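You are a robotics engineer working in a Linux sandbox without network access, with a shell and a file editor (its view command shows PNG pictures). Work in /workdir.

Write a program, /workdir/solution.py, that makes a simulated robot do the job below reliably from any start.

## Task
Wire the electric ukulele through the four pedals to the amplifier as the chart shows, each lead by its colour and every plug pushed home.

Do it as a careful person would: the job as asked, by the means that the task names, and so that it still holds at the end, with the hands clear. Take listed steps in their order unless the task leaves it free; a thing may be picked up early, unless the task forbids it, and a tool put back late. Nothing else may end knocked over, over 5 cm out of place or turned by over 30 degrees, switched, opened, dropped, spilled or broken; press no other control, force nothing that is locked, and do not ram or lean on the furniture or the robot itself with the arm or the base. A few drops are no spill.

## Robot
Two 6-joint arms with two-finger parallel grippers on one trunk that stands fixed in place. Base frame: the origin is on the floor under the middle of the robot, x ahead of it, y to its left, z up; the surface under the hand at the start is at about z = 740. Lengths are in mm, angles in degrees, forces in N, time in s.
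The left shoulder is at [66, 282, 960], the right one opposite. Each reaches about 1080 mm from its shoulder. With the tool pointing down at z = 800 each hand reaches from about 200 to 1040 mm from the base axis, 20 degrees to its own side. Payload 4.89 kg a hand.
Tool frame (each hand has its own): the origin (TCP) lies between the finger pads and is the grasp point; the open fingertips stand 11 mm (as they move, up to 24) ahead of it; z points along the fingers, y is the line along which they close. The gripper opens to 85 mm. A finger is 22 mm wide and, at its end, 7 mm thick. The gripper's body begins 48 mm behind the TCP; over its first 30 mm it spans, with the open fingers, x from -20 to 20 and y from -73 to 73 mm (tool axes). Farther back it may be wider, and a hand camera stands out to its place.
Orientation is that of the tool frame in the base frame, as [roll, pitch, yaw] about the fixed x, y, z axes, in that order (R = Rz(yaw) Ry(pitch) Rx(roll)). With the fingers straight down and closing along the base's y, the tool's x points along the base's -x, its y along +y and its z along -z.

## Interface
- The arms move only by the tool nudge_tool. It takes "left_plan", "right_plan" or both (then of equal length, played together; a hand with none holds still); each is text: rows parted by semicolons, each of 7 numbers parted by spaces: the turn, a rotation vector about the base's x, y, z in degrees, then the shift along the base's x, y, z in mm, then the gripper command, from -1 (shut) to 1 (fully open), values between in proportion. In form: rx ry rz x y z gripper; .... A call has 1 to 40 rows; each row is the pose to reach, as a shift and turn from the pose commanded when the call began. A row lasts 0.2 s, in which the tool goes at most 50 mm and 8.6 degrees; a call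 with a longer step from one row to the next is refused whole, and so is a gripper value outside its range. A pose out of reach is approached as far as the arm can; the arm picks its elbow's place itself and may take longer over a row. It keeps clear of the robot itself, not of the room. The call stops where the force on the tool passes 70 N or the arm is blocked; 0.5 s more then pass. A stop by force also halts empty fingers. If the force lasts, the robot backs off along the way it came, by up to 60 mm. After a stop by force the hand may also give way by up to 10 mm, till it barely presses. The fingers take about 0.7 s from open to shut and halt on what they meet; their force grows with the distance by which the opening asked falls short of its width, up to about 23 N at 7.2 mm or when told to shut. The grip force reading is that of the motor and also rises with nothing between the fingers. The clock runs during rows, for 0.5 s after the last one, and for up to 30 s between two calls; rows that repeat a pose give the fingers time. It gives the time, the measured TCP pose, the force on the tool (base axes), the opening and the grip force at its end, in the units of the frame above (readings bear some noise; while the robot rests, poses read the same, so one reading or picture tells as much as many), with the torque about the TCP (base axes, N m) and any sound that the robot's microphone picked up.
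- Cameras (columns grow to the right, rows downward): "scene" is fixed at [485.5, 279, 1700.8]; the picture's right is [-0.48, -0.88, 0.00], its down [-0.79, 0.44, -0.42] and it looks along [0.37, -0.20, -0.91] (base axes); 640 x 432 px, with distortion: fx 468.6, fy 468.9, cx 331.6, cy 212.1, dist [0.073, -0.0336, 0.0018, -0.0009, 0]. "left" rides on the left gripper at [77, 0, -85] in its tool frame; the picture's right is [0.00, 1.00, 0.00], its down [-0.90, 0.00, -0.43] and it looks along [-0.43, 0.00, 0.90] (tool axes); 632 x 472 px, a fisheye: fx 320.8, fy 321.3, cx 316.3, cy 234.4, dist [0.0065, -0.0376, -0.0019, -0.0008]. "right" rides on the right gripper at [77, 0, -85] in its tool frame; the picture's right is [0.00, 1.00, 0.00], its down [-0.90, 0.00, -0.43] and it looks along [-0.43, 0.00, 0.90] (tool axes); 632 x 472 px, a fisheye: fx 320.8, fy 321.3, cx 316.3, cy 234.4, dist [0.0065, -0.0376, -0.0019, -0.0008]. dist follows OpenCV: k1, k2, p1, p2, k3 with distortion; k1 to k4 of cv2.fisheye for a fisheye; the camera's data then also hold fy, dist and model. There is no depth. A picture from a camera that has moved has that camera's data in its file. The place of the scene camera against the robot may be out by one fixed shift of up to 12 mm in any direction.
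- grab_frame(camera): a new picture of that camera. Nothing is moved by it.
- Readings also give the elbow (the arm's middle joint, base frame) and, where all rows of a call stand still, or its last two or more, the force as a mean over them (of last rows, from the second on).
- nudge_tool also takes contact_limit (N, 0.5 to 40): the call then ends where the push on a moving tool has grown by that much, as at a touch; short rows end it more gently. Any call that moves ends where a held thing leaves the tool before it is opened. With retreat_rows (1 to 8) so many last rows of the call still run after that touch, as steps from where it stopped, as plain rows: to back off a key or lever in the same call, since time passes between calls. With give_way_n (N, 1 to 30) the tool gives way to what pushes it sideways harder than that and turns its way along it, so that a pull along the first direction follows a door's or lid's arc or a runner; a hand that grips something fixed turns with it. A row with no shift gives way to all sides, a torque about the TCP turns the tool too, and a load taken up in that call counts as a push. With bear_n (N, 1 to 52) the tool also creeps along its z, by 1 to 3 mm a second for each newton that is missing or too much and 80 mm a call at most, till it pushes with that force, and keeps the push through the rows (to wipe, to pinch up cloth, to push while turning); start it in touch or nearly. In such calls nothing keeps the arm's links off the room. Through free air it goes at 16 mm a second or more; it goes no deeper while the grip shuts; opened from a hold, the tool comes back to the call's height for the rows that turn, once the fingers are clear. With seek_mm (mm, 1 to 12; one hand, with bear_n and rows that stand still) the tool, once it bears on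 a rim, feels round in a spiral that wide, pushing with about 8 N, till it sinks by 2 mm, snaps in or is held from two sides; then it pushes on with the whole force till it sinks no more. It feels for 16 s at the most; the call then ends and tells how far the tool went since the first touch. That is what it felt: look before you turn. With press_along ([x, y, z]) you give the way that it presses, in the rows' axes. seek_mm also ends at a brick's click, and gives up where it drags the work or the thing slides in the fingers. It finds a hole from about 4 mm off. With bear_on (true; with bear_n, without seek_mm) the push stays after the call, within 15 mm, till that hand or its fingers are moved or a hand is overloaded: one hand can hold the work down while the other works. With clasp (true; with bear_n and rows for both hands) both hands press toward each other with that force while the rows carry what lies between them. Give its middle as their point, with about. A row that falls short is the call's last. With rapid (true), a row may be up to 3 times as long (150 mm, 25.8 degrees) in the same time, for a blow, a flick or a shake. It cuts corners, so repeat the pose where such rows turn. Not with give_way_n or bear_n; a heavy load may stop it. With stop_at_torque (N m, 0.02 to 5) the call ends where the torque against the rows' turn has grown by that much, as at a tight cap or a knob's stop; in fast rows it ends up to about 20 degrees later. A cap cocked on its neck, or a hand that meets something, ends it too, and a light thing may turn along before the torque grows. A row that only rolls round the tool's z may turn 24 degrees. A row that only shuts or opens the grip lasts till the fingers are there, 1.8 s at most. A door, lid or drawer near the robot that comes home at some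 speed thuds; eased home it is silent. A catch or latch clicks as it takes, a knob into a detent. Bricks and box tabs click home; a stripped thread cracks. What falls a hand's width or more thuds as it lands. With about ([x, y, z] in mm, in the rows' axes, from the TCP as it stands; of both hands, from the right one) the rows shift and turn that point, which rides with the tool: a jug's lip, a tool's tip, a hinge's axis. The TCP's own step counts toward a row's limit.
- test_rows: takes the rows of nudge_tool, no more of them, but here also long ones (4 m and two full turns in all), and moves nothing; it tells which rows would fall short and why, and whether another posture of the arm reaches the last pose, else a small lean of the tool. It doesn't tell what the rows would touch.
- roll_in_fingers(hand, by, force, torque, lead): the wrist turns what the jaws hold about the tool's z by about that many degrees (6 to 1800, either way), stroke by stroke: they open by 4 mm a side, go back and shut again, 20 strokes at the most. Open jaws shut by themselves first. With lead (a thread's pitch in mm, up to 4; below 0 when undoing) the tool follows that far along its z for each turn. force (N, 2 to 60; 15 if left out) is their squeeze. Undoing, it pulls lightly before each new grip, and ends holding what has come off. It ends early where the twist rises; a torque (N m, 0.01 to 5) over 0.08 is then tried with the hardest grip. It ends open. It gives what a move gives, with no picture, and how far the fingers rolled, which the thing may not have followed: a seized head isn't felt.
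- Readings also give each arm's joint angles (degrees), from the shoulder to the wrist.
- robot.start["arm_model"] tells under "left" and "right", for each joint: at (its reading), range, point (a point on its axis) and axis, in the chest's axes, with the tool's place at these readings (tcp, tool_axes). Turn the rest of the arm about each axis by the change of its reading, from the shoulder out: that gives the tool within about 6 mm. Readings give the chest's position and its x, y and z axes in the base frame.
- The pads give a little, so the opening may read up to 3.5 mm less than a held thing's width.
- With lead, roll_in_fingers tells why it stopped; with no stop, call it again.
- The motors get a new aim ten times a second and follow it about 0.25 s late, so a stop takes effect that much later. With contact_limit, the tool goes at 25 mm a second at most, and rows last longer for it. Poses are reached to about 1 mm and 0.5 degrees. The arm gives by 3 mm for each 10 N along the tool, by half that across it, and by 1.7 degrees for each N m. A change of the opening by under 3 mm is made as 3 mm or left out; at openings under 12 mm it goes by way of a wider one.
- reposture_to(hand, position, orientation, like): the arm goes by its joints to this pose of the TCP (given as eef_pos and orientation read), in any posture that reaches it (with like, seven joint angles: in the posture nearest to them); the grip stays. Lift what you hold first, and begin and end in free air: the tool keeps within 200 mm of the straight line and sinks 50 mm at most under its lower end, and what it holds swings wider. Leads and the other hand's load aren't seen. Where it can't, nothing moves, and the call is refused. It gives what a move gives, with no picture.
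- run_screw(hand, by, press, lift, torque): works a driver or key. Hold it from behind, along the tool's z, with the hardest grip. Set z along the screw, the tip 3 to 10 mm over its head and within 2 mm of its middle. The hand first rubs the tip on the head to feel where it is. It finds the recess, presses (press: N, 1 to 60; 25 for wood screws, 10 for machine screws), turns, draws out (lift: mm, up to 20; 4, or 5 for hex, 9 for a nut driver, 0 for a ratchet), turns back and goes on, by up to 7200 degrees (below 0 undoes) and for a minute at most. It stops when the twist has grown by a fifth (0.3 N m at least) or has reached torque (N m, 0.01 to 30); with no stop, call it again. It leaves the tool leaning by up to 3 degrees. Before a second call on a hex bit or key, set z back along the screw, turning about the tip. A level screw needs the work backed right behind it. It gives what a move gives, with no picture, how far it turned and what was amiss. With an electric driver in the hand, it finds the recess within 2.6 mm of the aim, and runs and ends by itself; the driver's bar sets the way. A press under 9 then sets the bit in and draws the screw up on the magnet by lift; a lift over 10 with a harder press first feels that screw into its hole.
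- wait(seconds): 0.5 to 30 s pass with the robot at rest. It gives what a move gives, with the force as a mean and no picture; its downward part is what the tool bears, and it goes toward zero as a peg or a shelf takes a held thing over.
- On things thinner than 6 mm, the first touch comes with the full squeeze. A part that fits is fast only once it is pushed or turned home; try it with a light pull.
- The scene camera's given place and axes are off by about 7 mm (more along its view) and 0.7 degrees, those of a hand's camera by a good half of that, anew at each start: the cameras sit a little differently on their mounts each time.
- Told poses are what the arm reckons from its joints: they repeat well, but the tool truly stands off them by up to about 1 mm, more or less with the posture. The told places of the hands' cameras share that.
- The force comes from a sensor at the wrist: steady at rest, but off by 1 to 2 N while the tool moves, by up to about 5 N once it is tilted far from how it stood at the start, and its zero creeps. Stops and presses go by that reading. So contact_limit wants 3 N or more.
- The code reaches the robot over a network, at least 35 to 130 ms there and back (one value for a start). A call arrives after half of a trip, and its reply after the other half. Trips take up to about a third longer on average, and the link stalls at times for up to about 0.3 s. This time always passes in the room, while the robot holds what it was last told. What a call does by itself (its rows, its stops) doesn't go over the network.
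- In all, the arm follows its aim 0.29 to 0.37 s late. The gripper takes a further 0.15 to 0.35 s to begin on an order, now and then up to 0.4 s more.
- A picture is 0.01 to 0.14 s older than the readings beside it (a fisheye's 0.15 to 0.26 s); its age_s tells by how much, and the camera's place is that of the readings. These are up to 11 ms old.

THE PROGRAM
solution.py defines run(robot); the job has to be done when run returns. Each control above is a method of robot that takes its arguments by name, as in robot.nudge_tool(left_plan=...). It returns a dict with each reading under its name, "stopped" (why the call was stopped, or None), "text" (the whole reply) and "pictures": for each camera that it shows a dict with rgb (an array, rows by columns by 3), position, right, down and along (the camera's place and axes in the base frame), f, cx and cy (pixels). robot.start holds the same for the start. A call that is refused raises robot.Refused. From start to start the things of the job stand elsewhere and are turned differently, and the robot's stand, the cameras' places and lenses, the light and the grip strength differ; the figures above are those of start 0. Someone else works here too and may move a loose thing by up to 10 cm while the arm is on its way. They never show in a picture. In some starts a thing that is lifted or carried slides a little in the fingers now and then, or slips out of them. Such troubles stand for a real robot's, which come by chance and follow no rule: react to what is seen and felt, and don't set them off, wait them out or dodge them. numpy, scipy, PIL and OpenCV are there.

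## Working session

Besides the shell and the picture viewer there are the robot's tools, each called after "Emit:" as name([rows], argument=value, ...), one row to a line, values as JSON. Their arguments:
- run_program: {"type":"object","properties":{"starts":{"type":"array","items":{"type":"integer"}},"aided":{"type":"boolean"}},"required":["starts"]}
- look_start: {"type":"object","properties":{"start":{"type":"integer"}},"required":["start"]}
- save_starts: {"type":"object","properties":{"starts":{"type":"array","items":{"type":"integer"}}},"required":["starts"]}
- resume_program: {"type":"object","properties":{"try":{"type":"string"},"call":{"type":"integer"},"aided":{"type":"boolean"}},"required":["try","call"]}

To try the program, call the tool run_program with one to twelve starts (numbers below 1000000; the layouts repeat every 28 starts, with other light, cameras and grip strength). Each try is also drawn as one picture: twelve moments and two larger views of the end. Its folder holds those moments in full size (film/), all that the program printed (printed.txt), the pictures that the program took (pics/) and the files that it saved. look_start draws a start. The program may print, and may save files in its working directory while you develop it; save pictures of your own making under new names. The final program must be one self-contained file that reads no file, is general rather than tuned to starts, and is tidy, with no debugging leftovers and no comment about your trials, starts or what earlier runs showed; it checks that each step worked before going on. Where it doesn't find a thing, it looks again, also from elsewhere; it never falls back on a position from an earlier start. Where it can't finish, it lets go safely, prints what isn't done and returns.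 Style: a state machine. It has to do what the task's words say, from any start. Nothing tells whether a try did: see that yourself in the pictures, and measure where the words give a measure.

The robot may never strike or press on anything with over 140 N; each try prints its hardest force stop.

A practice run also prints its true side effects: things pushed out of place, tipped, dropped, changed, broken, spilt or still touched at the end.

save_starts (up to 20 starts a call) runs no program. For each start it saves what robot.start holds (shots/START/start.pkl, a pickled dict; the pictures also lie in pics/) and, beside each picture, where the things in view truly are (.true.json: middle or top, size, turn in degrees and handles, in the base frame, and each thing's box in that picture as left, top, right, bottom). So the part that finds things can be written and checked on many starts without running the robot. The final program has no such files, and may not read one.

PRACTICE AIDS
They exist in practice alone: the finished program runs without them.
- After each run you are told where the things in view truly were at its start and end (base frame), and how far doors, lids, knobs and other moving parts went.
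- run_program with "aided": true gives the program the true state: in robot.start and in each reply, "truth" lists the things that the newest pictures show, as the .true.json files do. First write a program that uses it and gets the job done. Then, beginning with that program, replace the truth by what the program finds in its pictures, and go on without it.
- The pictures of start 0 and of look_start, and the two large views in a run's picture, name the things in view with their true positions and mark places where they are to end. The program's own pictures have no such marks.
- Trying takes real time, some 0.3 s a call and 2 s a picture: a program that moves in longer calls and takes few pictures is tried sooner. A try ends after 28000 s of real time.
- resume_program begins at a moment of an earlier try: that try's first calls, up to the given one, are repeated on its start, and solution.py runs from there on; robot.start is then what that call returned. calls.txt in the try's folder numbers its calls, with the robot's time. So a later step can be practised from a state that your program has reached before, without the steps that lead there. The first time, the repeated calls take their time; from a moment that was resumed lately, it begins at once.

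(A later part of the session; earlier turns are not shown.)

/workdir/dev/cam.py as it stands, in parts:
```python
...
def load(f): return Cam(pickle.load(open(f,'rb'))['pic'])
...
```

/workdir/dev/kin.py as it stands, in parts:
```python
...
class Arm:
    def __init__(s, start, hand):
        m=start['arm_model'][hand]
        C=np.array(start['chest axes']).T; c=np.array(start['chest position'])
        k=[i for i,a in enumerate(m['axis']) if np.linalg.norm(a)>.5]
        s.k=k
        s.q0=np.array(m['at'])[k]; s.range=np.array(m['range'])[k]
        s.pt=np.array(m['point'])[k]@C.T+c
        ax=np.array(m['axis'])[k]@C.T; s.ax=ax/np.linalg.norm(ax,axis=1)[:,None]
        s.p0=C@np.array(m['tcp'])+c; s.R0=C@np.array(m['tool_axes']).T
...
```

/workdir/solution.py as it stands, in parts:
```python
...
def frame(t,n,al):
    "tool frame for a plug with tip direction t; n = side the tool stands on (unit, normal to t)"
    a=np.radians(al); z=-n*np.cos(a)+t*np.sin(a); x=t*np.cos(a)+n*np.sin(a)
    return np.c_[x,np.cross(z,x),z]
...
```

View /tmp/v.png

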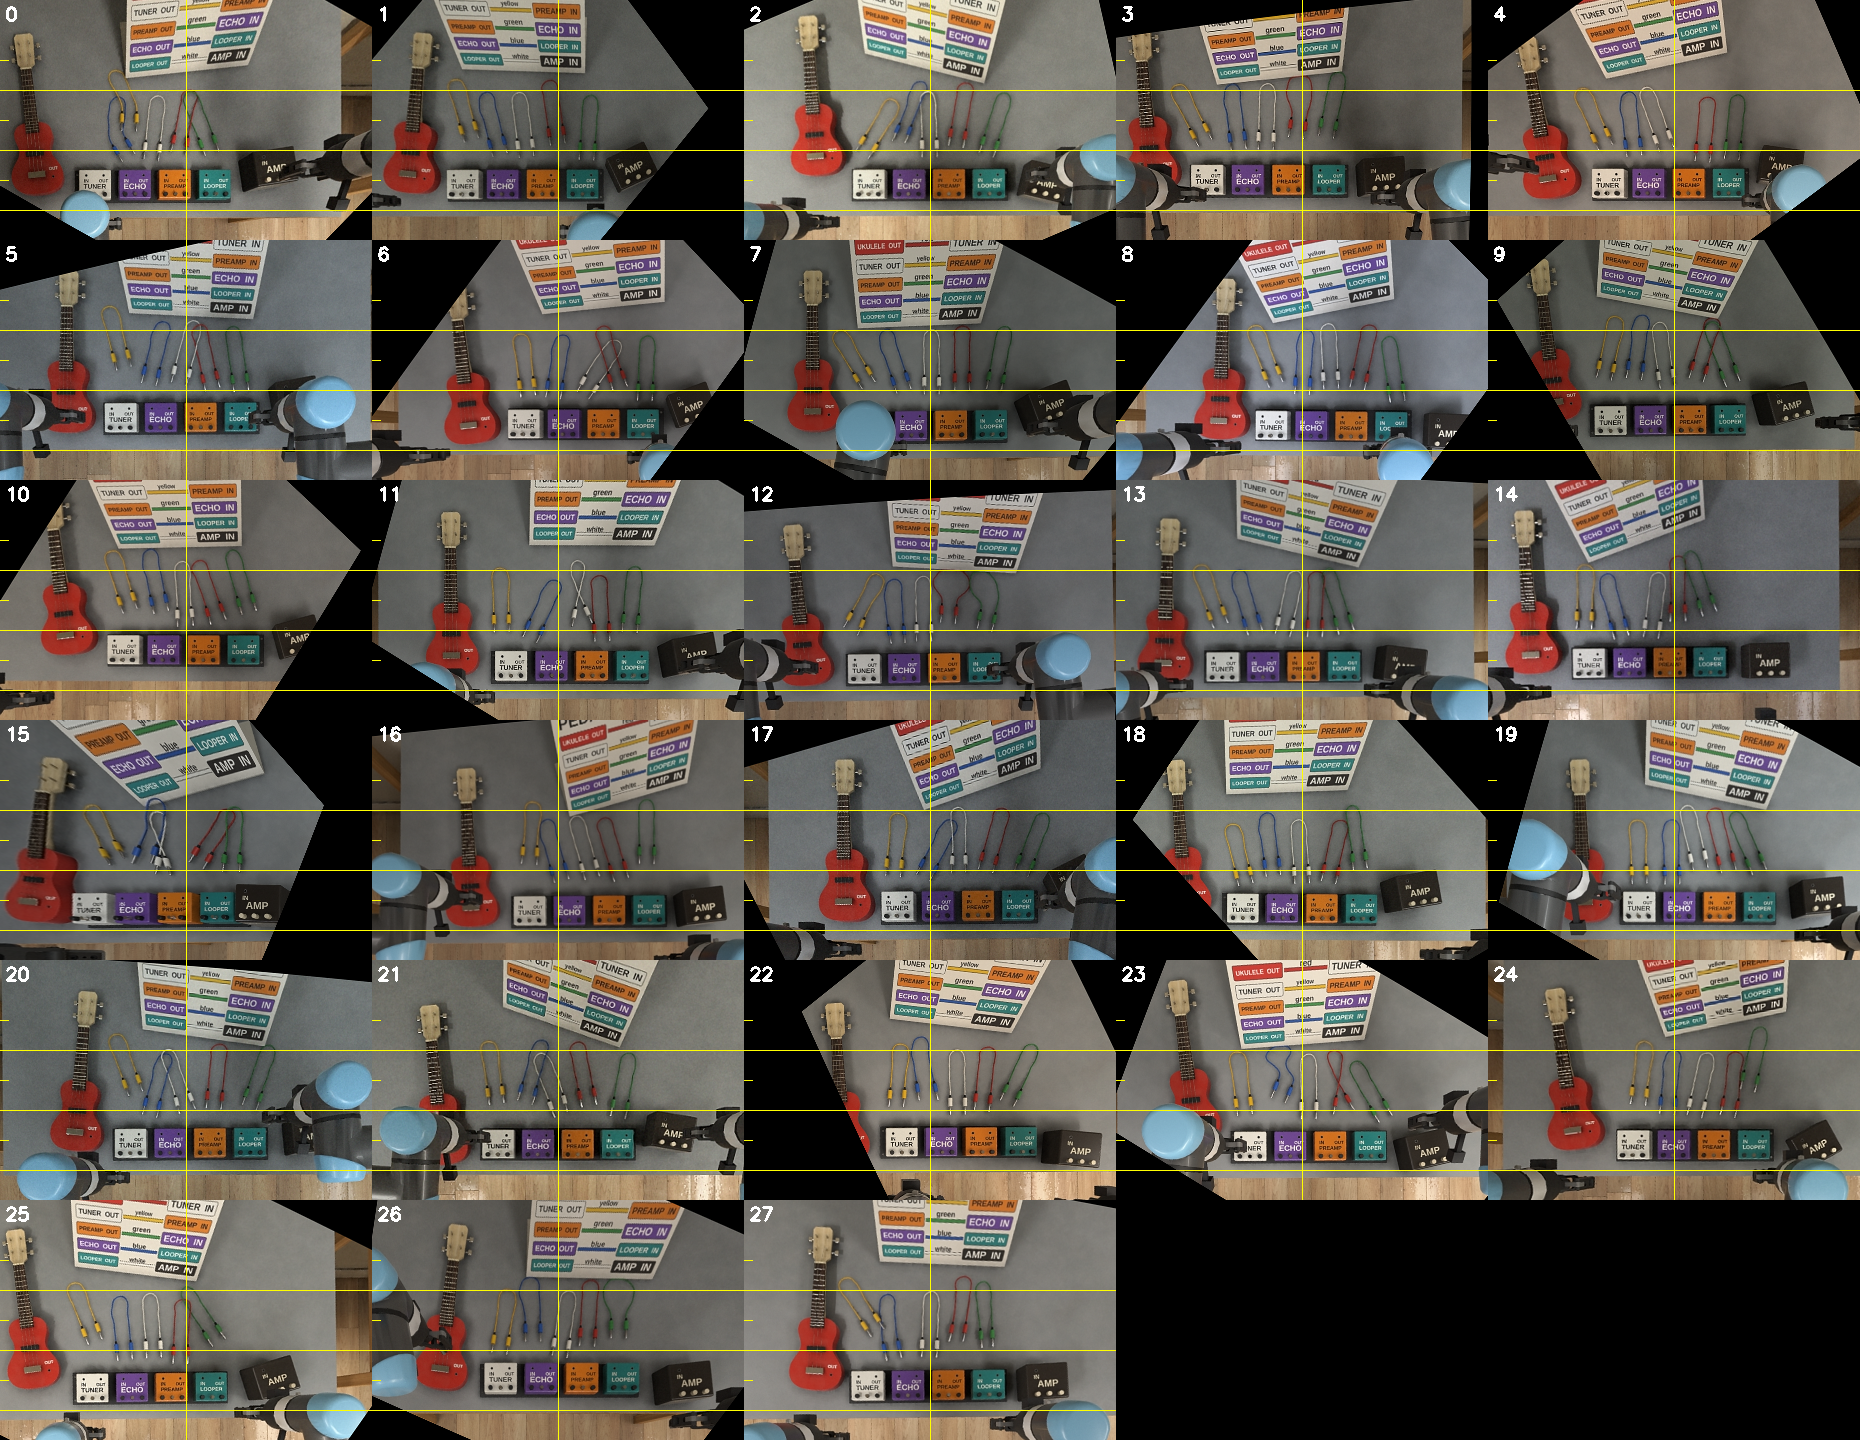

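View /tmp/w.png

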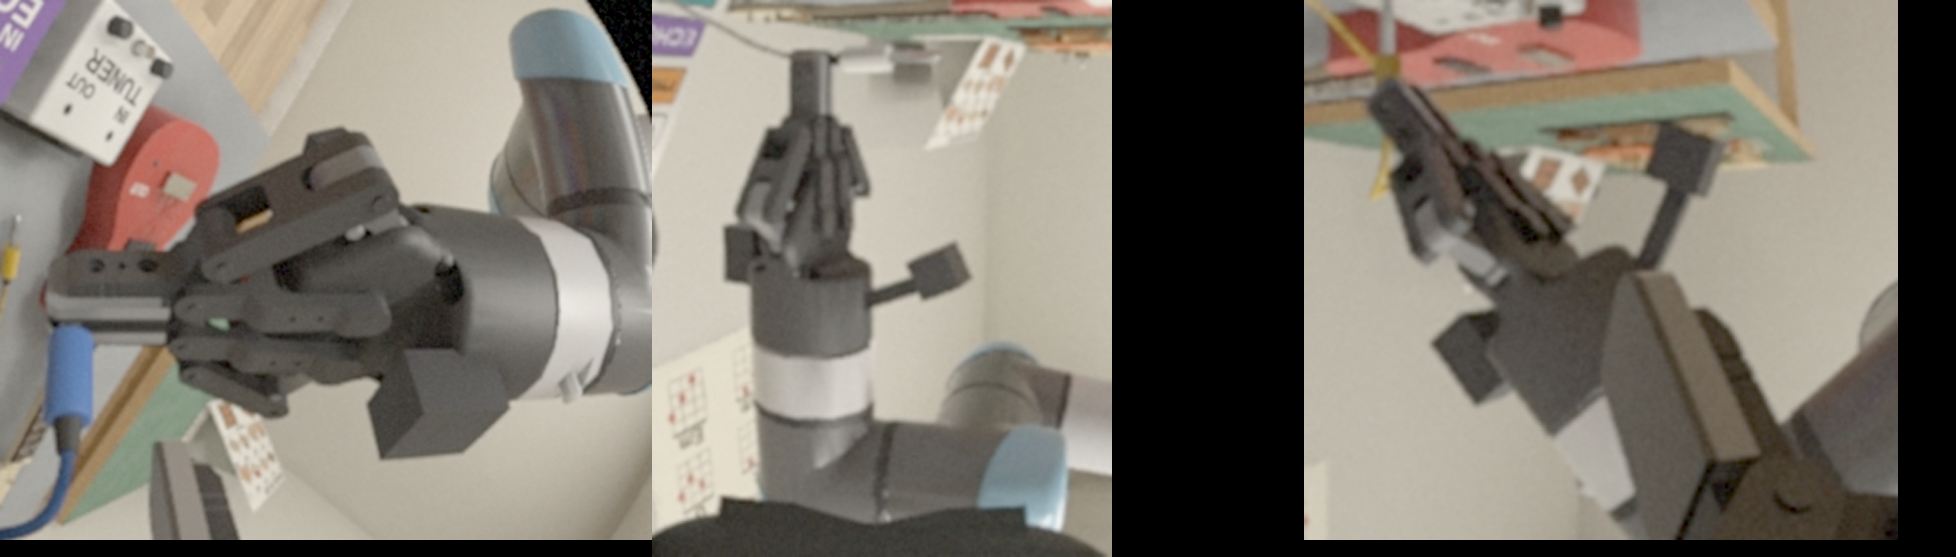

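```bash
cd /workdir
mkdir -p src; cat > src/10_core.py <<'E'
"""Wire an electric ukulele through four pedals to an amplifier as a chart shows.

The plugs lie flat near the limit of reach and go into sockets that face up.  So one hand picks a
plug up by its pin and passes it to the other, which takes the barrel from behind and pushes it home.
Lengths are in mm, angles in degrees, all in the base frame.
"""
import itertools
from dataclasses import dataclass

import cv2
import numpy as np
from scipy.optimize import least_squares
from scipy.spatial.transform import Rotation

X, Y, Z = np.eye(3)
HANDS = ("left", "right")
SIDE = {"left": 1, "right": -1}
OTHER = {"left": "right", "right": "left"}
DOWN = np.diag([-1.0, 1.0, -1.0])

TABLE_Z = 740.0
FULL_OPENING = 85.0
FINGERTIP, FINGER_HALF_WIDTH = 23.5, 11.0


class Setback(Exception):
    """A step did not work out; the state machine decides what to try next."""


# ---------------------------------------------------------------------------------------- geometry

def unit(v):
    v = np.asarray(v, float)
    return v / (np.linalg.norm(v, axis=-1, keepdims=True) + 1e-12)


def norm(v):
    return np.linalg.norm(v, axis=-1)


def dot(a, b):
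    return np.sum(a * b, axis=-1)


def sin(angle):
    return np.sin(np.radians(angle))


def cos(angle):
    return np.cos(np.radians(angle))


def angle_of(y, x):
    return np.degrees(np.arctan2(y, x))


def heading(angle):
    return np.array([cos(angle), sin(angle), 0.0])


def turn(axis, angle):
    return Rotation.from_rotvec(unit(axis) * angle, degrees=True).as_matrix()


def turn_between(a, b):
    """Size of the turn from frame a to frame b."""
    return np.degrees(np.arccos(np.clip((np.sum(a * b, axis=(-1, -2)) - 1) / 2, -1, 1)))


def normal_part(v, axis):
    return unit(v - axis * dot(v, axis)[..., None])


@dataclass
class Pose:
    """A place and a frame; either may be a whole stack of them."""
    p: np.ndarray
    R: np.ndarray

    def __getitem__(self, i):
        return Pose(self.p[i], self.R[i])

    def shifted(self, by):
        return Pose(self.p + by, self.R)

    def backed(self, distance):
        return self.shifted(-distance * self.R[..., 2])

    def out(self, local):
        return self.p + self.R @ local

    def into(self, point):
        return (point - self.p) @ self.R

    @staticmethod
    def stack(poses):
        return Pose(np.array([a.p for a in poses]), np.array([a.R for a in poses]))


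def straight(a, b, step=8.0, turn_step=4.0):
    """Poses along the straight way from a to b, without a."""
    spin = Rotation.from_matrix(b.R @ a.R.T).as_rotvec()
    count = int(np.ceil(max(norm(b.p - a.p) / step, np.degrees(norm(spin)) / turn_step, 1)))
    s = np.arange(1, count + 1)[:, None] / count
    return Pose(a.p + s * (b.p - a.p), Rotation.from_rotvec(s * spin).as_matrix() @ a.R)


@dataclass
class Box:
    pose: Pose
    half: np.ndarray

    @staticmethod
    def standing(middle, yaw, size, foot):
        return Box(Pose(np.array([middle[0], middle[1], foot + size[2] / 2]), turn(Z, yaw)), np.array(size) / 2)

    def distance(self, points):
        d = np.abs(self.pose.into(points)) - self.half
        return norm(np.maximum(d, 0)) + np.minimum(d.max(axis=-1), 0)


# -------------------------------------------------------------------------------------------- arms

def gripper_balls(opening):
    """Balls (x, y, z, radius) that cover the gripper, in the tool frame; the finger pads come first."""
    half = opening / 2
    tip = FINGERTIP - 12.5 * (opening / FULL_OPENING) ** 3
    pads = [(x, s * (half + 3.5), tip - z, 3.6) for s in (-1, 1) for x in (-7.5, 0, 7.5) for z in (3.6, 11, 19, 27)]
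    rest = [(0, 0, -68, 24), (0, 0, -105, 42), (0, 0, -140, 42), (0, 0, -185, 45),
            (83, 0, -98, 22), (55, 0, -110, 12), (-42, 0, -88, 22)]
    for s in (-1, 1):
        rest += [(0, s * (half + 7), tip - 36, 12), (0, s * (half + 10), tip - 52, 17),
                 (0, s * (0.5 * half + 34), -48, 19), (0, s * (48 + 0.2 * half), -66, 19), (0, s * 25, -72, 24)]
    return np.array(pads + rest, float)


PAD_BALLS = 24


class Arm:
    """Closed-form kinematics of one arm with its elbow up; the left arm mirrors the right one."""

    def __init__(self, start, hand):
        model = start["arm_model"][hand]
        self.used = [i for i, axis in enumerate(model["axis"]) if np.any(axis)]
        point, axis = (np.array(model[k], float)[self.used] for k in ("point", "axis"))
        self.limits = np.array(model["range"], float)[self.used]
        self.base = np.array(start["chest position"]) + point[0]
        self.mirror = np.array([1.0, -SIDE[hand], 1.0])
        self.upper = norm(np.cross(point[2] - point[1], axis[1]))
        self.fore = norm(np.cross(point[3] - point[2], axis[1]))
        self.offset = abs((point[5] - point[0]) @ axis[1])
        self.wrist = abs((point[5] - point[4]) @ axis[4])
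        self.length = abs((model["tcp"] - point[4]) @ axis[5])

    @staticmethod
    def _plane(q0):
        zero = np.zeros_like(q0)
        return np.stack([cos(q0), sin(q0), zero], -1), np.stack([-sin(q0), cos(q0), zero], -1)

    def joints(self, pose):
        """Joint angles for a pose, and the angle left to the nearest limit or singular posture."""
        x, z = pose.R[..., 0] * self.mirror, pose.R[..., 2] * self.mirror
        centre = (pose.p - self.base) * self.mirror - self.length * z
        radius = np.maximum(norm(centre[..., :2]), self.offset)
        q0 = angle_of(centre[..., 1], centre[..., 0]) - np.degrees(np.arcsin(self.offset / radius))
        ahead, across = self._plane(q0)
        link = unit(np.cross(across, z))
        end = centre + self.wrist * link
        u, v = dot(end, ahead), end[..., 2]
        bend = (u * u + v * v - self.upper ** 2 - self.fore ** 2) / (2 * self.upper * self.fore)
        q2 = np.degrees(np.arccos(np.clip(bend, -1, 1)))
        q1 = angle_of(u, v) - angle_of(self.fore * sin(q2), self.upper + self.fore * cos(q2))
        q3 = (q1 + q2 + angle_of(-link[..., 2], -dot(link, ahead)) + 77) % 360 - 77
        q4 = np.degrees(np.arccos(np.clip(dot(z, across), -1, 1)))
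        q5 = angle_of(dot(np.cross(link, x), z), dot(link, x))
        q = np.stack([q0, q1, q2, q3, q4, q5], -1)
        spare = np.minimum(q - self.limits[:, 0], self.limits[:, 1] - q).min(axis=-1)
        return q, np.minimum.reduce([spare - 2, q2 - 14, q4 - 18, 162 - q4])

    def _chain(self, q):
        q0, q1, q2, q3, q4, q5 = (q[..., i] for i in range(6))
        ahead, across = self._plane(q0)

        def lean(angle):
            return ahead * sin(angle)[..., None] + Z * cos(angle)[..., None]

        elbow = self.upper * lean(q1)
        end = elbow + self.fore * lean(q1 + q2)
        link = -lean(90 - (q3 - q1 - q2))
        z = across * cos(q4)[..., None] + np.cross(link, across) * sin(q4)[..., None]
        x = link * cos(q5)[..., None] + np.cross(z, link) * sin(q5)[..., None]
        return elbow, end, across, link, x, z

    def pose(self, q):
        _, end, across, link, x, z = self._chain(q)
        p = end + self.offset * across - self.wrist * link + self.length * z
        x, z = x * self.mirror, z * self.mirror
        return Pose(self.base + p * self.mirror, np.stack([x, np.cross(z, x), z], -1))

    def balls(self, pose, opening):
        """Centres and radii of balls that cover gripper, wrist and forearm."""
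        elbow, end, across, link, _, z = self._chain(self.joints(pose)[0])
        corner = end + self.offset * across
        centre = corner - self.wrist * link
        links = [centre - 15 * z, (centre + corner) / 2, corner + 15 * link, (corner + end) / 2, end - 10 * across]
        links += [end + s * (elbow - end) for s in (0.2, 0.4, 0.6, 0.8, 1.0)]
        gripper = gripper_balls(opening)
        held = pose.p[..., None, :] + gripper[:, :3] @ np.swapaxes(pose.R, -1, -2)
        centres = np.concatenate([held, self.base + np.stack(links, -2) * self.mirror], -2)
        return centres, np.r_[gripper[:, 3], np.full(len(links), 52.0)]
E
python3 - <<'E'
import pickle,sys
exec(open('/workdir/src/10_core.py').read())
d=pickle.load(open('/workdir/runs/006_start3/a5.pkl','rb'))['last']; st=pickle.load(open('/workdir/shots/3/start.pkl','rb'))
for h in HANDS:
    a=Arm(st,h); print(a.upper,a.fore,a.offset,a.wrist,a.length)
    P=Pose(np.array(d[h+'_eef_pos']),Rotation.from_euler('xyz',d[h+'_orientation'],degrees=True).as_matrix())
    q,m=a.joints(P); print(q.round(1),m,d[h+'_joint angles']); Q=a.pose(q); print(Q.p-P.p,turn_between(Q.R,P.R)); print(a.balls(P,30)[0][-1],d[h+'_elbow'])
E
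```

```text
424.9717422385526 391.976182757128 133.96678 100.04865000000002 242.07034000000002
[  1.1  30.5 101.9 168.3  61.  -34.2] 42.976910471450125 [1.1, 30.5, 0.0, 101.9, 168.3, 61.0, -34.2]
[ 9.27684596e-11 -1.87583282e-12  6.71889211e-11] 0.0
[ 275.54524024  415.79892997 1326.16999204] [276.2, 409.0, 1326.0]
424.9664998374072 392.0278372227135 134.04443 99.93267999999993 241.99862
[ 15.5  54.   53.  119.2  38.7 -11. ] 20.70940418656189 [15.5, 54.0, 0.0, 53.0, 119.3, 38.7, -11.0]
[1.50521373e-10 4.18367563e-11 3.37649908e-11] 1.2074182697257333e-06
[ 391.20493243 -327.82327211 1209.67382435] [389.1, -321.0, 1210.0]
```

```bash
cd /workdir; cat > src/20_rig.py <<'E'


# ----------------------------------------------------------------------------------------- cameras

class View:
    """One picture of a hand camera, with that camera's mounting error taken out."""

    def __init__(self, picture, hand, tool, opening, mount, gain):
        self.hand, self.tool, self.opening = hand, tool, opening
        left, _, right = np.linalg.svd(np.array([picture["right"], picture["down"], picture["along"]], float).T)
        self.told = Pose(np.array(picture["position"], float), left @ right)
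        self.focal = np.array([picture["f"], picture.get("fy", picture["f"])])
        self.centre = np.array([picture["cx"], picture["cy"]])
        self.dist = np.array(picture["dist"], float)
        self.raw = np.asarray(picture["rgb"])
        self.remount(mount)
        self.rebalance(gain)

    def remount(self, mount):
        self.eye = Pose(self.told.out(mount[:3]), self.told.R @ Rotation.from_rotvec(mount[3:], degrees=True).as_matrix())

    def rebalance(self, gain):
        self.rgb = (self.raw * gain).astype(np.float32)

    def project(self, points):
        local = self.eye.into(points)
        radius = norm(local[..., :2]) + 1e-9
        angle = np.minimum(np.arctan2(radius, local[..., 2]), 1.4)
        bent = angle * (1 + sum(k * angle ** (2 * i + 2) for i, k in enumerate(self.dist)))
        return self.centre + self.focal * local[..., :2] * (bent / radius)[..., None]

    def ray(self, pixels):
        flat = (np.asarray(pixels, float) - self.centre) / self.focal
        bent = angle = norm(flat)
        for _ in range(12):
            angle = np.minimum(bent / (1 + sum(k * angle ** (2 * i + 2) for i, k in enumerate(self.dist))), 1.4)
        local = np.concatenate([unit(flat) * np.sin(angle)[..., None], np.cos(angle)[..., None]], -1)
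        return local @ self.eye.R.T

    def at_height(self, pixels, z):
        ray = self.ray(pixels)
        return self.eye.p + ray * ((z - self.eye.p[2]) / np.minimum(ray[..., 2], -1e-3))[..., None]

    def sample(self, image, points):
        """Values of an image of this view's size at a two-dimensional array of points."""
        pixels = self.project(points).astype(np.float32)
        return cv2.remap(image, pixels[..., 0], pixels[..., 1], cv2.INTER_LINEAR)


# ------------------------------------------------------------------------------------------ motion

def grip_command(opening):
    return 2 * opening / FULL_OPENING - 1


class Rig:
    """The two arms: their readings, their commanded poses and the calls that move them."""

    def __init__(self, robot):
        self.robot = robot
        self.reading = robot.start
        self.arms = {hand: Arm(robot.start, hand) for hand in HANDS}
        self.aim = {hand: self.measured(hand) for hand in HANDS}
        self.asked = {hand: min(self.opening(hand), FULL_OPENING) for hand in HANDS}
        self.mount = {hand: np.zeros(6) for hand in HANDS}
        self.gain = {hand: np.ones(3) for hand in HANDS}

    def measured(self, hand):
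        frame = Rotation.from_euler("xyz", self.reading[hand + "_orientation"], degrees=True).as_matrix()
        return Pose(np.array(self.reading[hand + "_eef_pos"], float), frame)

    def opening(self, hand):
        return self.reading[hand + "_opening"]

    def force(self, hand):
        return np.array(self.reading[hand + "_contact_force"], float)

    def look(self, hand):
        picture = self.robot.grab_frame(camera=hand)["pictures"][hand]
        return View(picture, hand, self.measured(hand), self.opening(hand), self.mount[hand], self.gain[hand])

    def call(self, hand, poses, **options):
        """Plays poses as the rows of one call; tells why it was stopped, or None."""
        start = self.aim[hand]
        turns = Rotation.from_matrix(poses.R @ start.R.T).as_rotvec(degrees=True)
        grips = np.full((len(turns), 1), grip_command(self.asked[hand]))
        plan = "; ".join(" ".join(f"{v:.3f}" for v in row) for row in np.hstack([turns, poses.p - start.p, grips]))
        self.reading = self.robot.nudge_tool(**{hand + "_plan": plan}, **options)
        stopped = self.reading["stopped"]
        self.aim[hand] = self.measured(hand) if stopped or "bear_n" in options else poses[-1]
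        return stopped

    def stay(self, hand, rows, **options):
        return self.call(hand, Pose.stack([self.aim[hand]] * rows), **options)

    def grip(self, hand, opening):
        self.asked[hand] = opening
        self.stay(hand, 3)
        return self.opening(hand)

    def follow(self, hand, path, pace=40.0, guard=None):
        """Follows a finely sampled path at pace mm a row; with guard it ends at a push of that many N."""
        way = Pose(np.vstack([self.aim[hand].p, path.p]), np.concatenate([self.aim[hand].R[None], path.R]))
        steps = np.maximum(norm(np.diff(way.p, axis=0)) / pace, turn_between(way.R[1:], way.R[:-1]) / 7.5)
        rows, load = [], 0.0
        for i, step in enumerate(steps):
            if load + step > 1 and i:
                rows.append(i)
                load = 0.0
            load += step
        rows += [len(steps)] * 3
        options = {"contact_limit": guard} if guard else {}
        while rows:
            turned = turn_between(way.R[rows], self.aim[hand].R) > 150
            count = min(40, np.argmax(turned) if turned.any() else len(rows))
            stopped = self.call(hand, way[rows[:count]], **options)
            if stopped:
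                return stopped
            rows = rows[count:]
        return None

    def line(self, hand, goal, pace=40.0, guard=None):
        return self.follow(hand, straight(self.aim[hand], goal, step=min(pace, 8.0)), pace, guard)

    def swing(self, hand, a, b):
        """Poses from a to b, without a, with every joint turning evenly."""
        arm = self.arms[hand]
        start, end = arm.joints(a)[0], arm.joints(b)[0]
        count = int(np.ceil(max(np.abs(end - start).dot([14, 14, 9, 5, 4, 2]) / 9, 1)))
        return arm.pose(start + np.arange(1, count + 1)[:, None] / count * (end - start))
E
cat > /tmp/exp.py <<'E'
import pickle
def aimed(target,dist,tilt,az,roll):
    z=-Z*cos(tilt)-heading(az)*sin(tilt)
    R=turn(z,roll)@turn(np.cross(-Z,z) if tilt else Y,tilt)@turn(Z,az-180)@DOWN
    look=R@unit([-0.25,0,0.97])
    return Pose(np.array(target)-look*dist-R@np.array([77,0,-85.]),R)
def run(robot):
    rig=Rig(robot); V=[]
    def go(h,P):
        q,m=rig.arms[h].joints(P)
        if m<0: print('unreach',h,P.p,q.round()); return
        s=rig.follow(h,rig.swing(h,rig.aim[h],P))
        v=rig.look(h); V.append({k:x for k,x in vars(v).items() if k!='rgb'})
        V[-1].update({k:(V[-1][k].p,V[-1][k].R) for k in('tool','told','eye')})
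        if s: print(s)
    for h in HANDS: go(h,Pose(np.array([740,SIDE[h]*380,1020.]),DOWN))
    y0=np.mean([t['centre'][1] for t in robot.start['truth'] if t['name']=='white plug']); y0=round(y0/100-0.1)*100+8
    for h in HANDS:
        s=SIDE[h]
        go(h,Pose(np.array([760,s*130,1020.]),DOWN))
        go(h,Pose(np.array([720,s*100,1020.]),turn(Y,-55)@DOWN))
        for dy,dist,tilt,az,roll in ((0,230,0,180,0),(60,230,0,180+70,0),(60,230,0,180-70,0),(60,230,35,180,0),(60,230,35,180-s*55,0),(120,230,25,180+s*35,0),(280,240,0,180,0),(330,240,25,180,0)):
            go(h,aimed([714,y0+s*dy,792],dist,tilt,az,roll))
        rig.follow(h,rig.swing(h,rig.aim[h],Pose(np.array([620,s*420,1050.]),DOWN)))
    pickle.dump(dict(views=V,truth=robot.start['truth']),open('views.pkl','wb'))
E
cat src/10_core.py src/20_rig.py /tmp/exp.py > solution.py
```

```text
(no output)
```

Emit:
run_program(starts=[28,34,39,43], aided=true)

```text
start 28: the program ran to its end; ended at 78 s after 46 calls; force stops 0; side effects: none; picture: runs/009_start28/film.png
truly, at the start (base frame, mm): red lead middle [943.0, -7.0, 744.0]; red plug middle [836.0, 40.0, 747.0], turned -103.0 degrees; red plug middle [825.0, -8.0, 747.0], turned -99.0 degrees; yellow lead middle [1018.0, 212.0, 744.0]; yellow plug middle [908.0, 214.0, 747.0], turned -91.0 degrees; yellow plug middle [907.0, 164.0, 747.0], turned -91.0 degrees; green lead middle [937.0, -42.0, 744.0]; green plug middle [821.0, -58.0, 747.0], turned -69.0 degrees; green plug middle [837.0, -105.0, 747.0], turned -71.0 degrees; blue lead middle [920.0, 232.0, 743.0]; blue plug middle [800.0, 229.0, 747.0], turned -60.0 degrees; blue plug middle [825.0, 186.0, 747.0], turned -60.0 degrees; white lead middle [922.0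, 97.0, 743.0]; white plug middle [811.0, 136.0, 747.0], turned -97.0 degrees; white plug middle [805.0, 86.0, 747.0], turned -97.0 degrees; practice amplifier middle [729.0, -255.0, 795.0], turned -81.0 degrees
truly, at the end (base frame, mm): red lead middle [943.0, -7.0, 744.0]; red plug middle [836.0, 40.0, 747.0], turned -103.0 degrees; red plug middle [825.0, -8.0, 747.0], turned -99.0 degrees; yellow lead middle [1018.0, 212.0, 744.0]; yellow plug middle [908.0, 214.0, 747.0], turned -91.0 degrees; yellow plug middle [907.0, 164.0, 747.0], turned -91.0 degrees; green lead middle [937.0, -42.0, 744.0]; green plug middle [821.0, -58.0, 747.0], turned -69.0 degrees; green plug middle [837.0, -105.0, 747.0], turned -71.0 degrees; blue lead middle [920.0, 232.0, 743.0]; blue plug middle [800.0, 229.0, 747.0], turned -60.0 degrees; blue plug middle [825.0, 186.0, 747.0], turned -60.0 degrees; white lead middle [922.0, 97.0, 743.0]; white plug middle [811.0, 136.0, 747.0], turned -97.0 degrees; white plug middle [805.0, 86.0, 747.0], turned -97.0 degrees; practice amplifier middle [729.0, -255.0, 795.0], turned -81.0 degrees

start 34: the program ran to its end; ended at 72 s after 46 calls; force stops 0; side effects: none; picture: runs/009_start34/film.png
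truly, at the start (base frame, mm): red lead middle [949.0, -163.0, 745.0]; red plug middle [832.0, -174.0, 747.0], turned -75.0 degrees; red plug middle [845.0, -220.0, 747.0], turned -69.0 degrees; yellow lead middle [927.0, 127.0, 743.0]; yellow plug middle [810.0, 136.0, 747.0], turned -82.0 degrees; yellow plug middle [816.0, 87.0, 747.0], turned -82.0 degrees; green lead middle [913.0, -298.0, 743.0]; green plug middle [799.0, -268.0, 747.0], turned -93.0 degrees; green plug middle [796.0, -318.0, 747.0], turned -93.0 degrees; blue lead middle [920.0, 2.0, 743.0]; blue plug middle [809.0, 43.0, 747.0], turned -98.0 degrees; blue plug middle [803.0, -7.0, 747.0], turned -98.0 degrees; white lead middle [909.0, -158.0, 743.0]; white plug middle [826.0, -75.0, 747.0], turned -118.0 degrees; white plug middle [798.0, -117.0, 747.0], turned -124.0 degrees; practice amplifier middle [743.0, -440.0, 795.0], turned -70.0 degrees
truly, at the end (base frame, mm): red lead middle [949.0, -163.0, 745.0]; red plug middle [832.0, -174.0, 747.0], turned -75.0 degrees; red plug middle [845.0, -220.0, 747.0], turned -69.0 degrees; yellow lead middle [927.0, 127.0, 743.0]; yellow plug middle [810.0, 136.0, 747.0], turned -82.0 degrees; yellow plug middle [816.0, 87.0, 747.0], turned -82.0 degrees; green lead middle [913.0, -298.0, 743.0]; green plug middle [799.0, -268.0, 747.0], turned -93.0 degrees; green plug middle [796.0, -318.0, 747.0], turned -93.0 degrees; blue lead middle [920.0, 2.0, 743.0]; blue plug middle [809.0, 43.0, 747.0], turned -98.0 degrees; blue plug middle [803.0, -7.0, 747.0], turned -98.0 degrees; white lead middle [909.0, -158.0, 743.0]; white plug middle [826.0, -75.0, 747.0], turned -118.0 degrees; white plug middle [798.0, -117.0, 747.0], turned -124.0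 degrees; practice amplifier middle [743.0, -440.0, 795.0], turned -70.0 degrees

start 39: the program ran to its end; ended at 71 s after 46 calls; force stops 0; side effects: none; picture: runs/009_start39/film.png
truly, at the start (base frame, mm): red lead middle [922.0, -143.0, 743.0]; red plug middle [805.0, -123.0, 747.0], turned -87.0 degrees; red plug middle [808.0, -173.0, 747.0], turned -87.0 degrees; yellow lead middle [952.0, 192.0, 743.0]; yellow plug middle [836.0, 214.0, 747.0], turned -88.0 degrees; yellow plug middle [838.0, 164.0, 747.0], turned -88.0 degrees; green lead middle [951.0, -255.0, 743.0]; green plug middle [838.0, -219.0, 747.0], turned -96.0 degrees; green plug middle [833.0, -269.0, 747.0], turned -96.0 degrees; blue lead middle [914.0, 34.0, 743.0]; blue plug middle [818.0, 104.0, 747.0], turned -114.0 degrees; blue plug middle [799.0, 57.0, 747.0], turned -114.0 degrees; white lead middle [970.0, -69.0, 746.0]; white plug middle [855.0, -54.0, 747.0], turned 79.0 degrees; white plug middle [865.0, -102.0, 748.0], turned 114.0 degrees; practice amplifier middle [715.0, -407.0, 795.0], turned -80.0 degrees
truly, at the end (base frame, mm): red lead middle [922.0, -143.0, 743.0]; red plug middle [805.0, -123.0, 747.0], turned -87.0 degrees; red plug middle [808.0, -173.0, 747.0], turned -87.0 degrees; yellow lead middle [952.0, 192.0, 743.0]; yellow plug middle [836.0, 214.0, 747.0], turned -88.0 degrees; yellow plug middle [838.0, 164.0, 747.0], turned -88.0 degrees; green lead middle [951.0, -255.0, 743.0]; green plug middle [838.0, -219.0, 747.0], turned -96.0 degrees; green plug middle [833.0, -269.0, 747.0], turned -96.0 degrees; blue lead middle [914.0, 34.0, 743.0]; blue plug middle [818.0, 104.0, 747.0], turned -114.0 degrees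; blue plug middle [799.0, 57.0, 747.0], turned -114.0 degrees; white lead middle [970.0, -69.0, 746.0]; white plug middle [855.0, -54.0, 747.0], turned 79.0 degrees; white plug middle [865.0, -102.0, 748.0], turned 114.0 degrees; practice amplifier middle [715.0, -407.0, 795.0], turned -80.0 degrees

start 43: the program ran to its end; ended at 74 s after 46 calls; force stops 0; side effects: none; picture: runs/009_start43/film.png
truly, at the start (base frame, mm): red lead middle [965.0, -98.0, 743.0]; red plug middle [877.0, -19.0, 747.0], turned -120.0 degrees; red plug middle [853.0, -64.0, 747.0], turned -118.0 degrees; yellow lead middle [984.0, 307.0, 743.0]; yellow plug middle [871.0, 274.0, 747.0], turned -62.0 degrees; yellow plug middle [895.0, 230.0, 747.0], turned -62.0 degrees; green lead middle [963.0, -150.0, 745.0]; green plug middle [849.0, -118.0, 747.0], turned -98.0 degrees; green plug middle [847.0, -171.0, 747.0], turned -91.0 degrees; blue lead middle [987.0, 116.0, 748.0]; blue plug middle [876.0, 175.0, 747.0], turned -111.0 degrees; blue plug middle [878.0, 115.0, 747.0], turned -107.0 degrees; white lead middle [950.0, 99.0, 746.0]; white plug middle [841.0, 101.0, 748.0], turned 82.0 degrees; white plug middle [837.0, 69.0, 747.0], turned 107.0 degrees; practice amplifier middle [681.0, -295.0, 795.0], turned -92.0 degrees
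truly, at the end (base frame, mm): red lead middle [965.0, -98.0, 743.0]; red plug middle [877.0, -19.0, 747.0], turned -120.0 degrees; red plug middle [853.0, -64.0, 747.0], turned -118.0 degrees; yellow lead middle [984.0, 307.0, 743.0]; yellow plug middle [871.0, 274.0, 747.0], turned -62.0 degrees; yellow plug middle [895.0, 230.0, 747.0], turned -62.0 degrees; green lead middle [963.0, -150.0, 745.0]; green plug middle [849.0, -118.0, 747.0], turned -98.0 degrees; green plug middle [847.0, -171.0, 747.0], turned -91.0 degrees; blue lead middle [987.0, 116.0, 748.0]; blue plug middle [876.0, 175.0, 747.0], turned -111.0 degrees; blue plug middle [878.0, 115.0, 747.0], turned -107.0 degrees; white lead middle [950.0, 99.0, 746.0]; white plug middle [841.0, 101.0, 748.0], turned 82.0 degrees; white plug middle [837.0, 69.0, 747.0], turned 107.0 degrees; practice amplifier middle [681.0, -295.0, 795.0], turned -92.0 degrees
```

```bash
cd /workdir && ls -la . src dev runs | head -100
```

```text
.:
total 52
drwxr-xr-x  8 agent agent  4096 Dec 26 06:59 .
drwxr-xr-x 22 root  root   4096 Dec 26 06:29 ..
drwxr-xr-x  2 agent agent  4096 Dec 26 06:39 dev
drwxr-xr-x  2 agent agent  4096 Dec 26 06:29 pics
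drwxr-xr-x 12 agent agent  4096 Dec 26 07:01 runs
drwxr-xr-x 30 agent agent  4096 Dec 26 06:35 shots
-rw-r--r--  1 agent agent 15434 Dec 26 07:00 solution.py
drwxr-xr-x  2 agent agent  4096 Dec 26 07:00 src
drwxr-xr-x  3 agent agent  4096 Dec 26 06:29 start0

dev:
total 28
drwxr-xr-x 2 agent agent 4096 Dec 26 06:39 .
drwxr-xr-x 8 agent agent 4096 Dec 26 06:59 ..
-rw-r--r-- 1 agent agent 4597 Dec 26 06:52 base.py
-rw-r--r-- 1 agent agent 1749 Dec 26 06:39 cam.py
-rw-r--r-- 1 agent agent 1455 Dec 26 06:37 kin.py
-rw-r--r-- 1 agent agent  603 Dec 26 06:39 mont.py

runs:
total 48
drwxr-xr-x 12 agent agent 4096 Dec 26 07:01 .
drwxr-xr-x  8 agent agent 4096 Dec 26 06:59 ..
drwxr-xr-x  4 agent agent 4096 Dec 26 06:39 003_start3
drwxr-xr-x  4 agent agent 4096 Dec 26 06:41 004_start3
drwxr-xr-x  4 agent agent 4096 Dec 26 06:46 005_start3
drwxr-xr-x  4 agent agent 4096 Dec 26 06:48 006_start3
drwxr-xr-x  4 agent agent 4096 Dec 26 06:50 007_start3
drwxr-xr-x  4 agent agent 4096 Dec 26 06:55 008_start3
drwxr-xr-x  4 agent agent 4096 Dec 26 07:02 009_start28
drwxr-xr-x  4 agent agent 4096 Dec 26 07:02 009_start34
drwxr-xr-x  4 agent agent 4096 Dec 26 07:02 009_start39
drwxr-xr-x  4 agent agent 4096 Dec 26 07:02 009_start43

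src:
total 24
drwxr-xr-x 2 agent agent 4096 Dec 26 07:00 .
drwxr-xr-x 8 agent agent 4096 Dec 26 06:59 ..
-rw-r--r-- 1 agent agent 7970 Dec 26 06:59 10_core.py
-rw-r--r-- 1 agent agent 6041 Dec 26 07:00 20_rig.py
```

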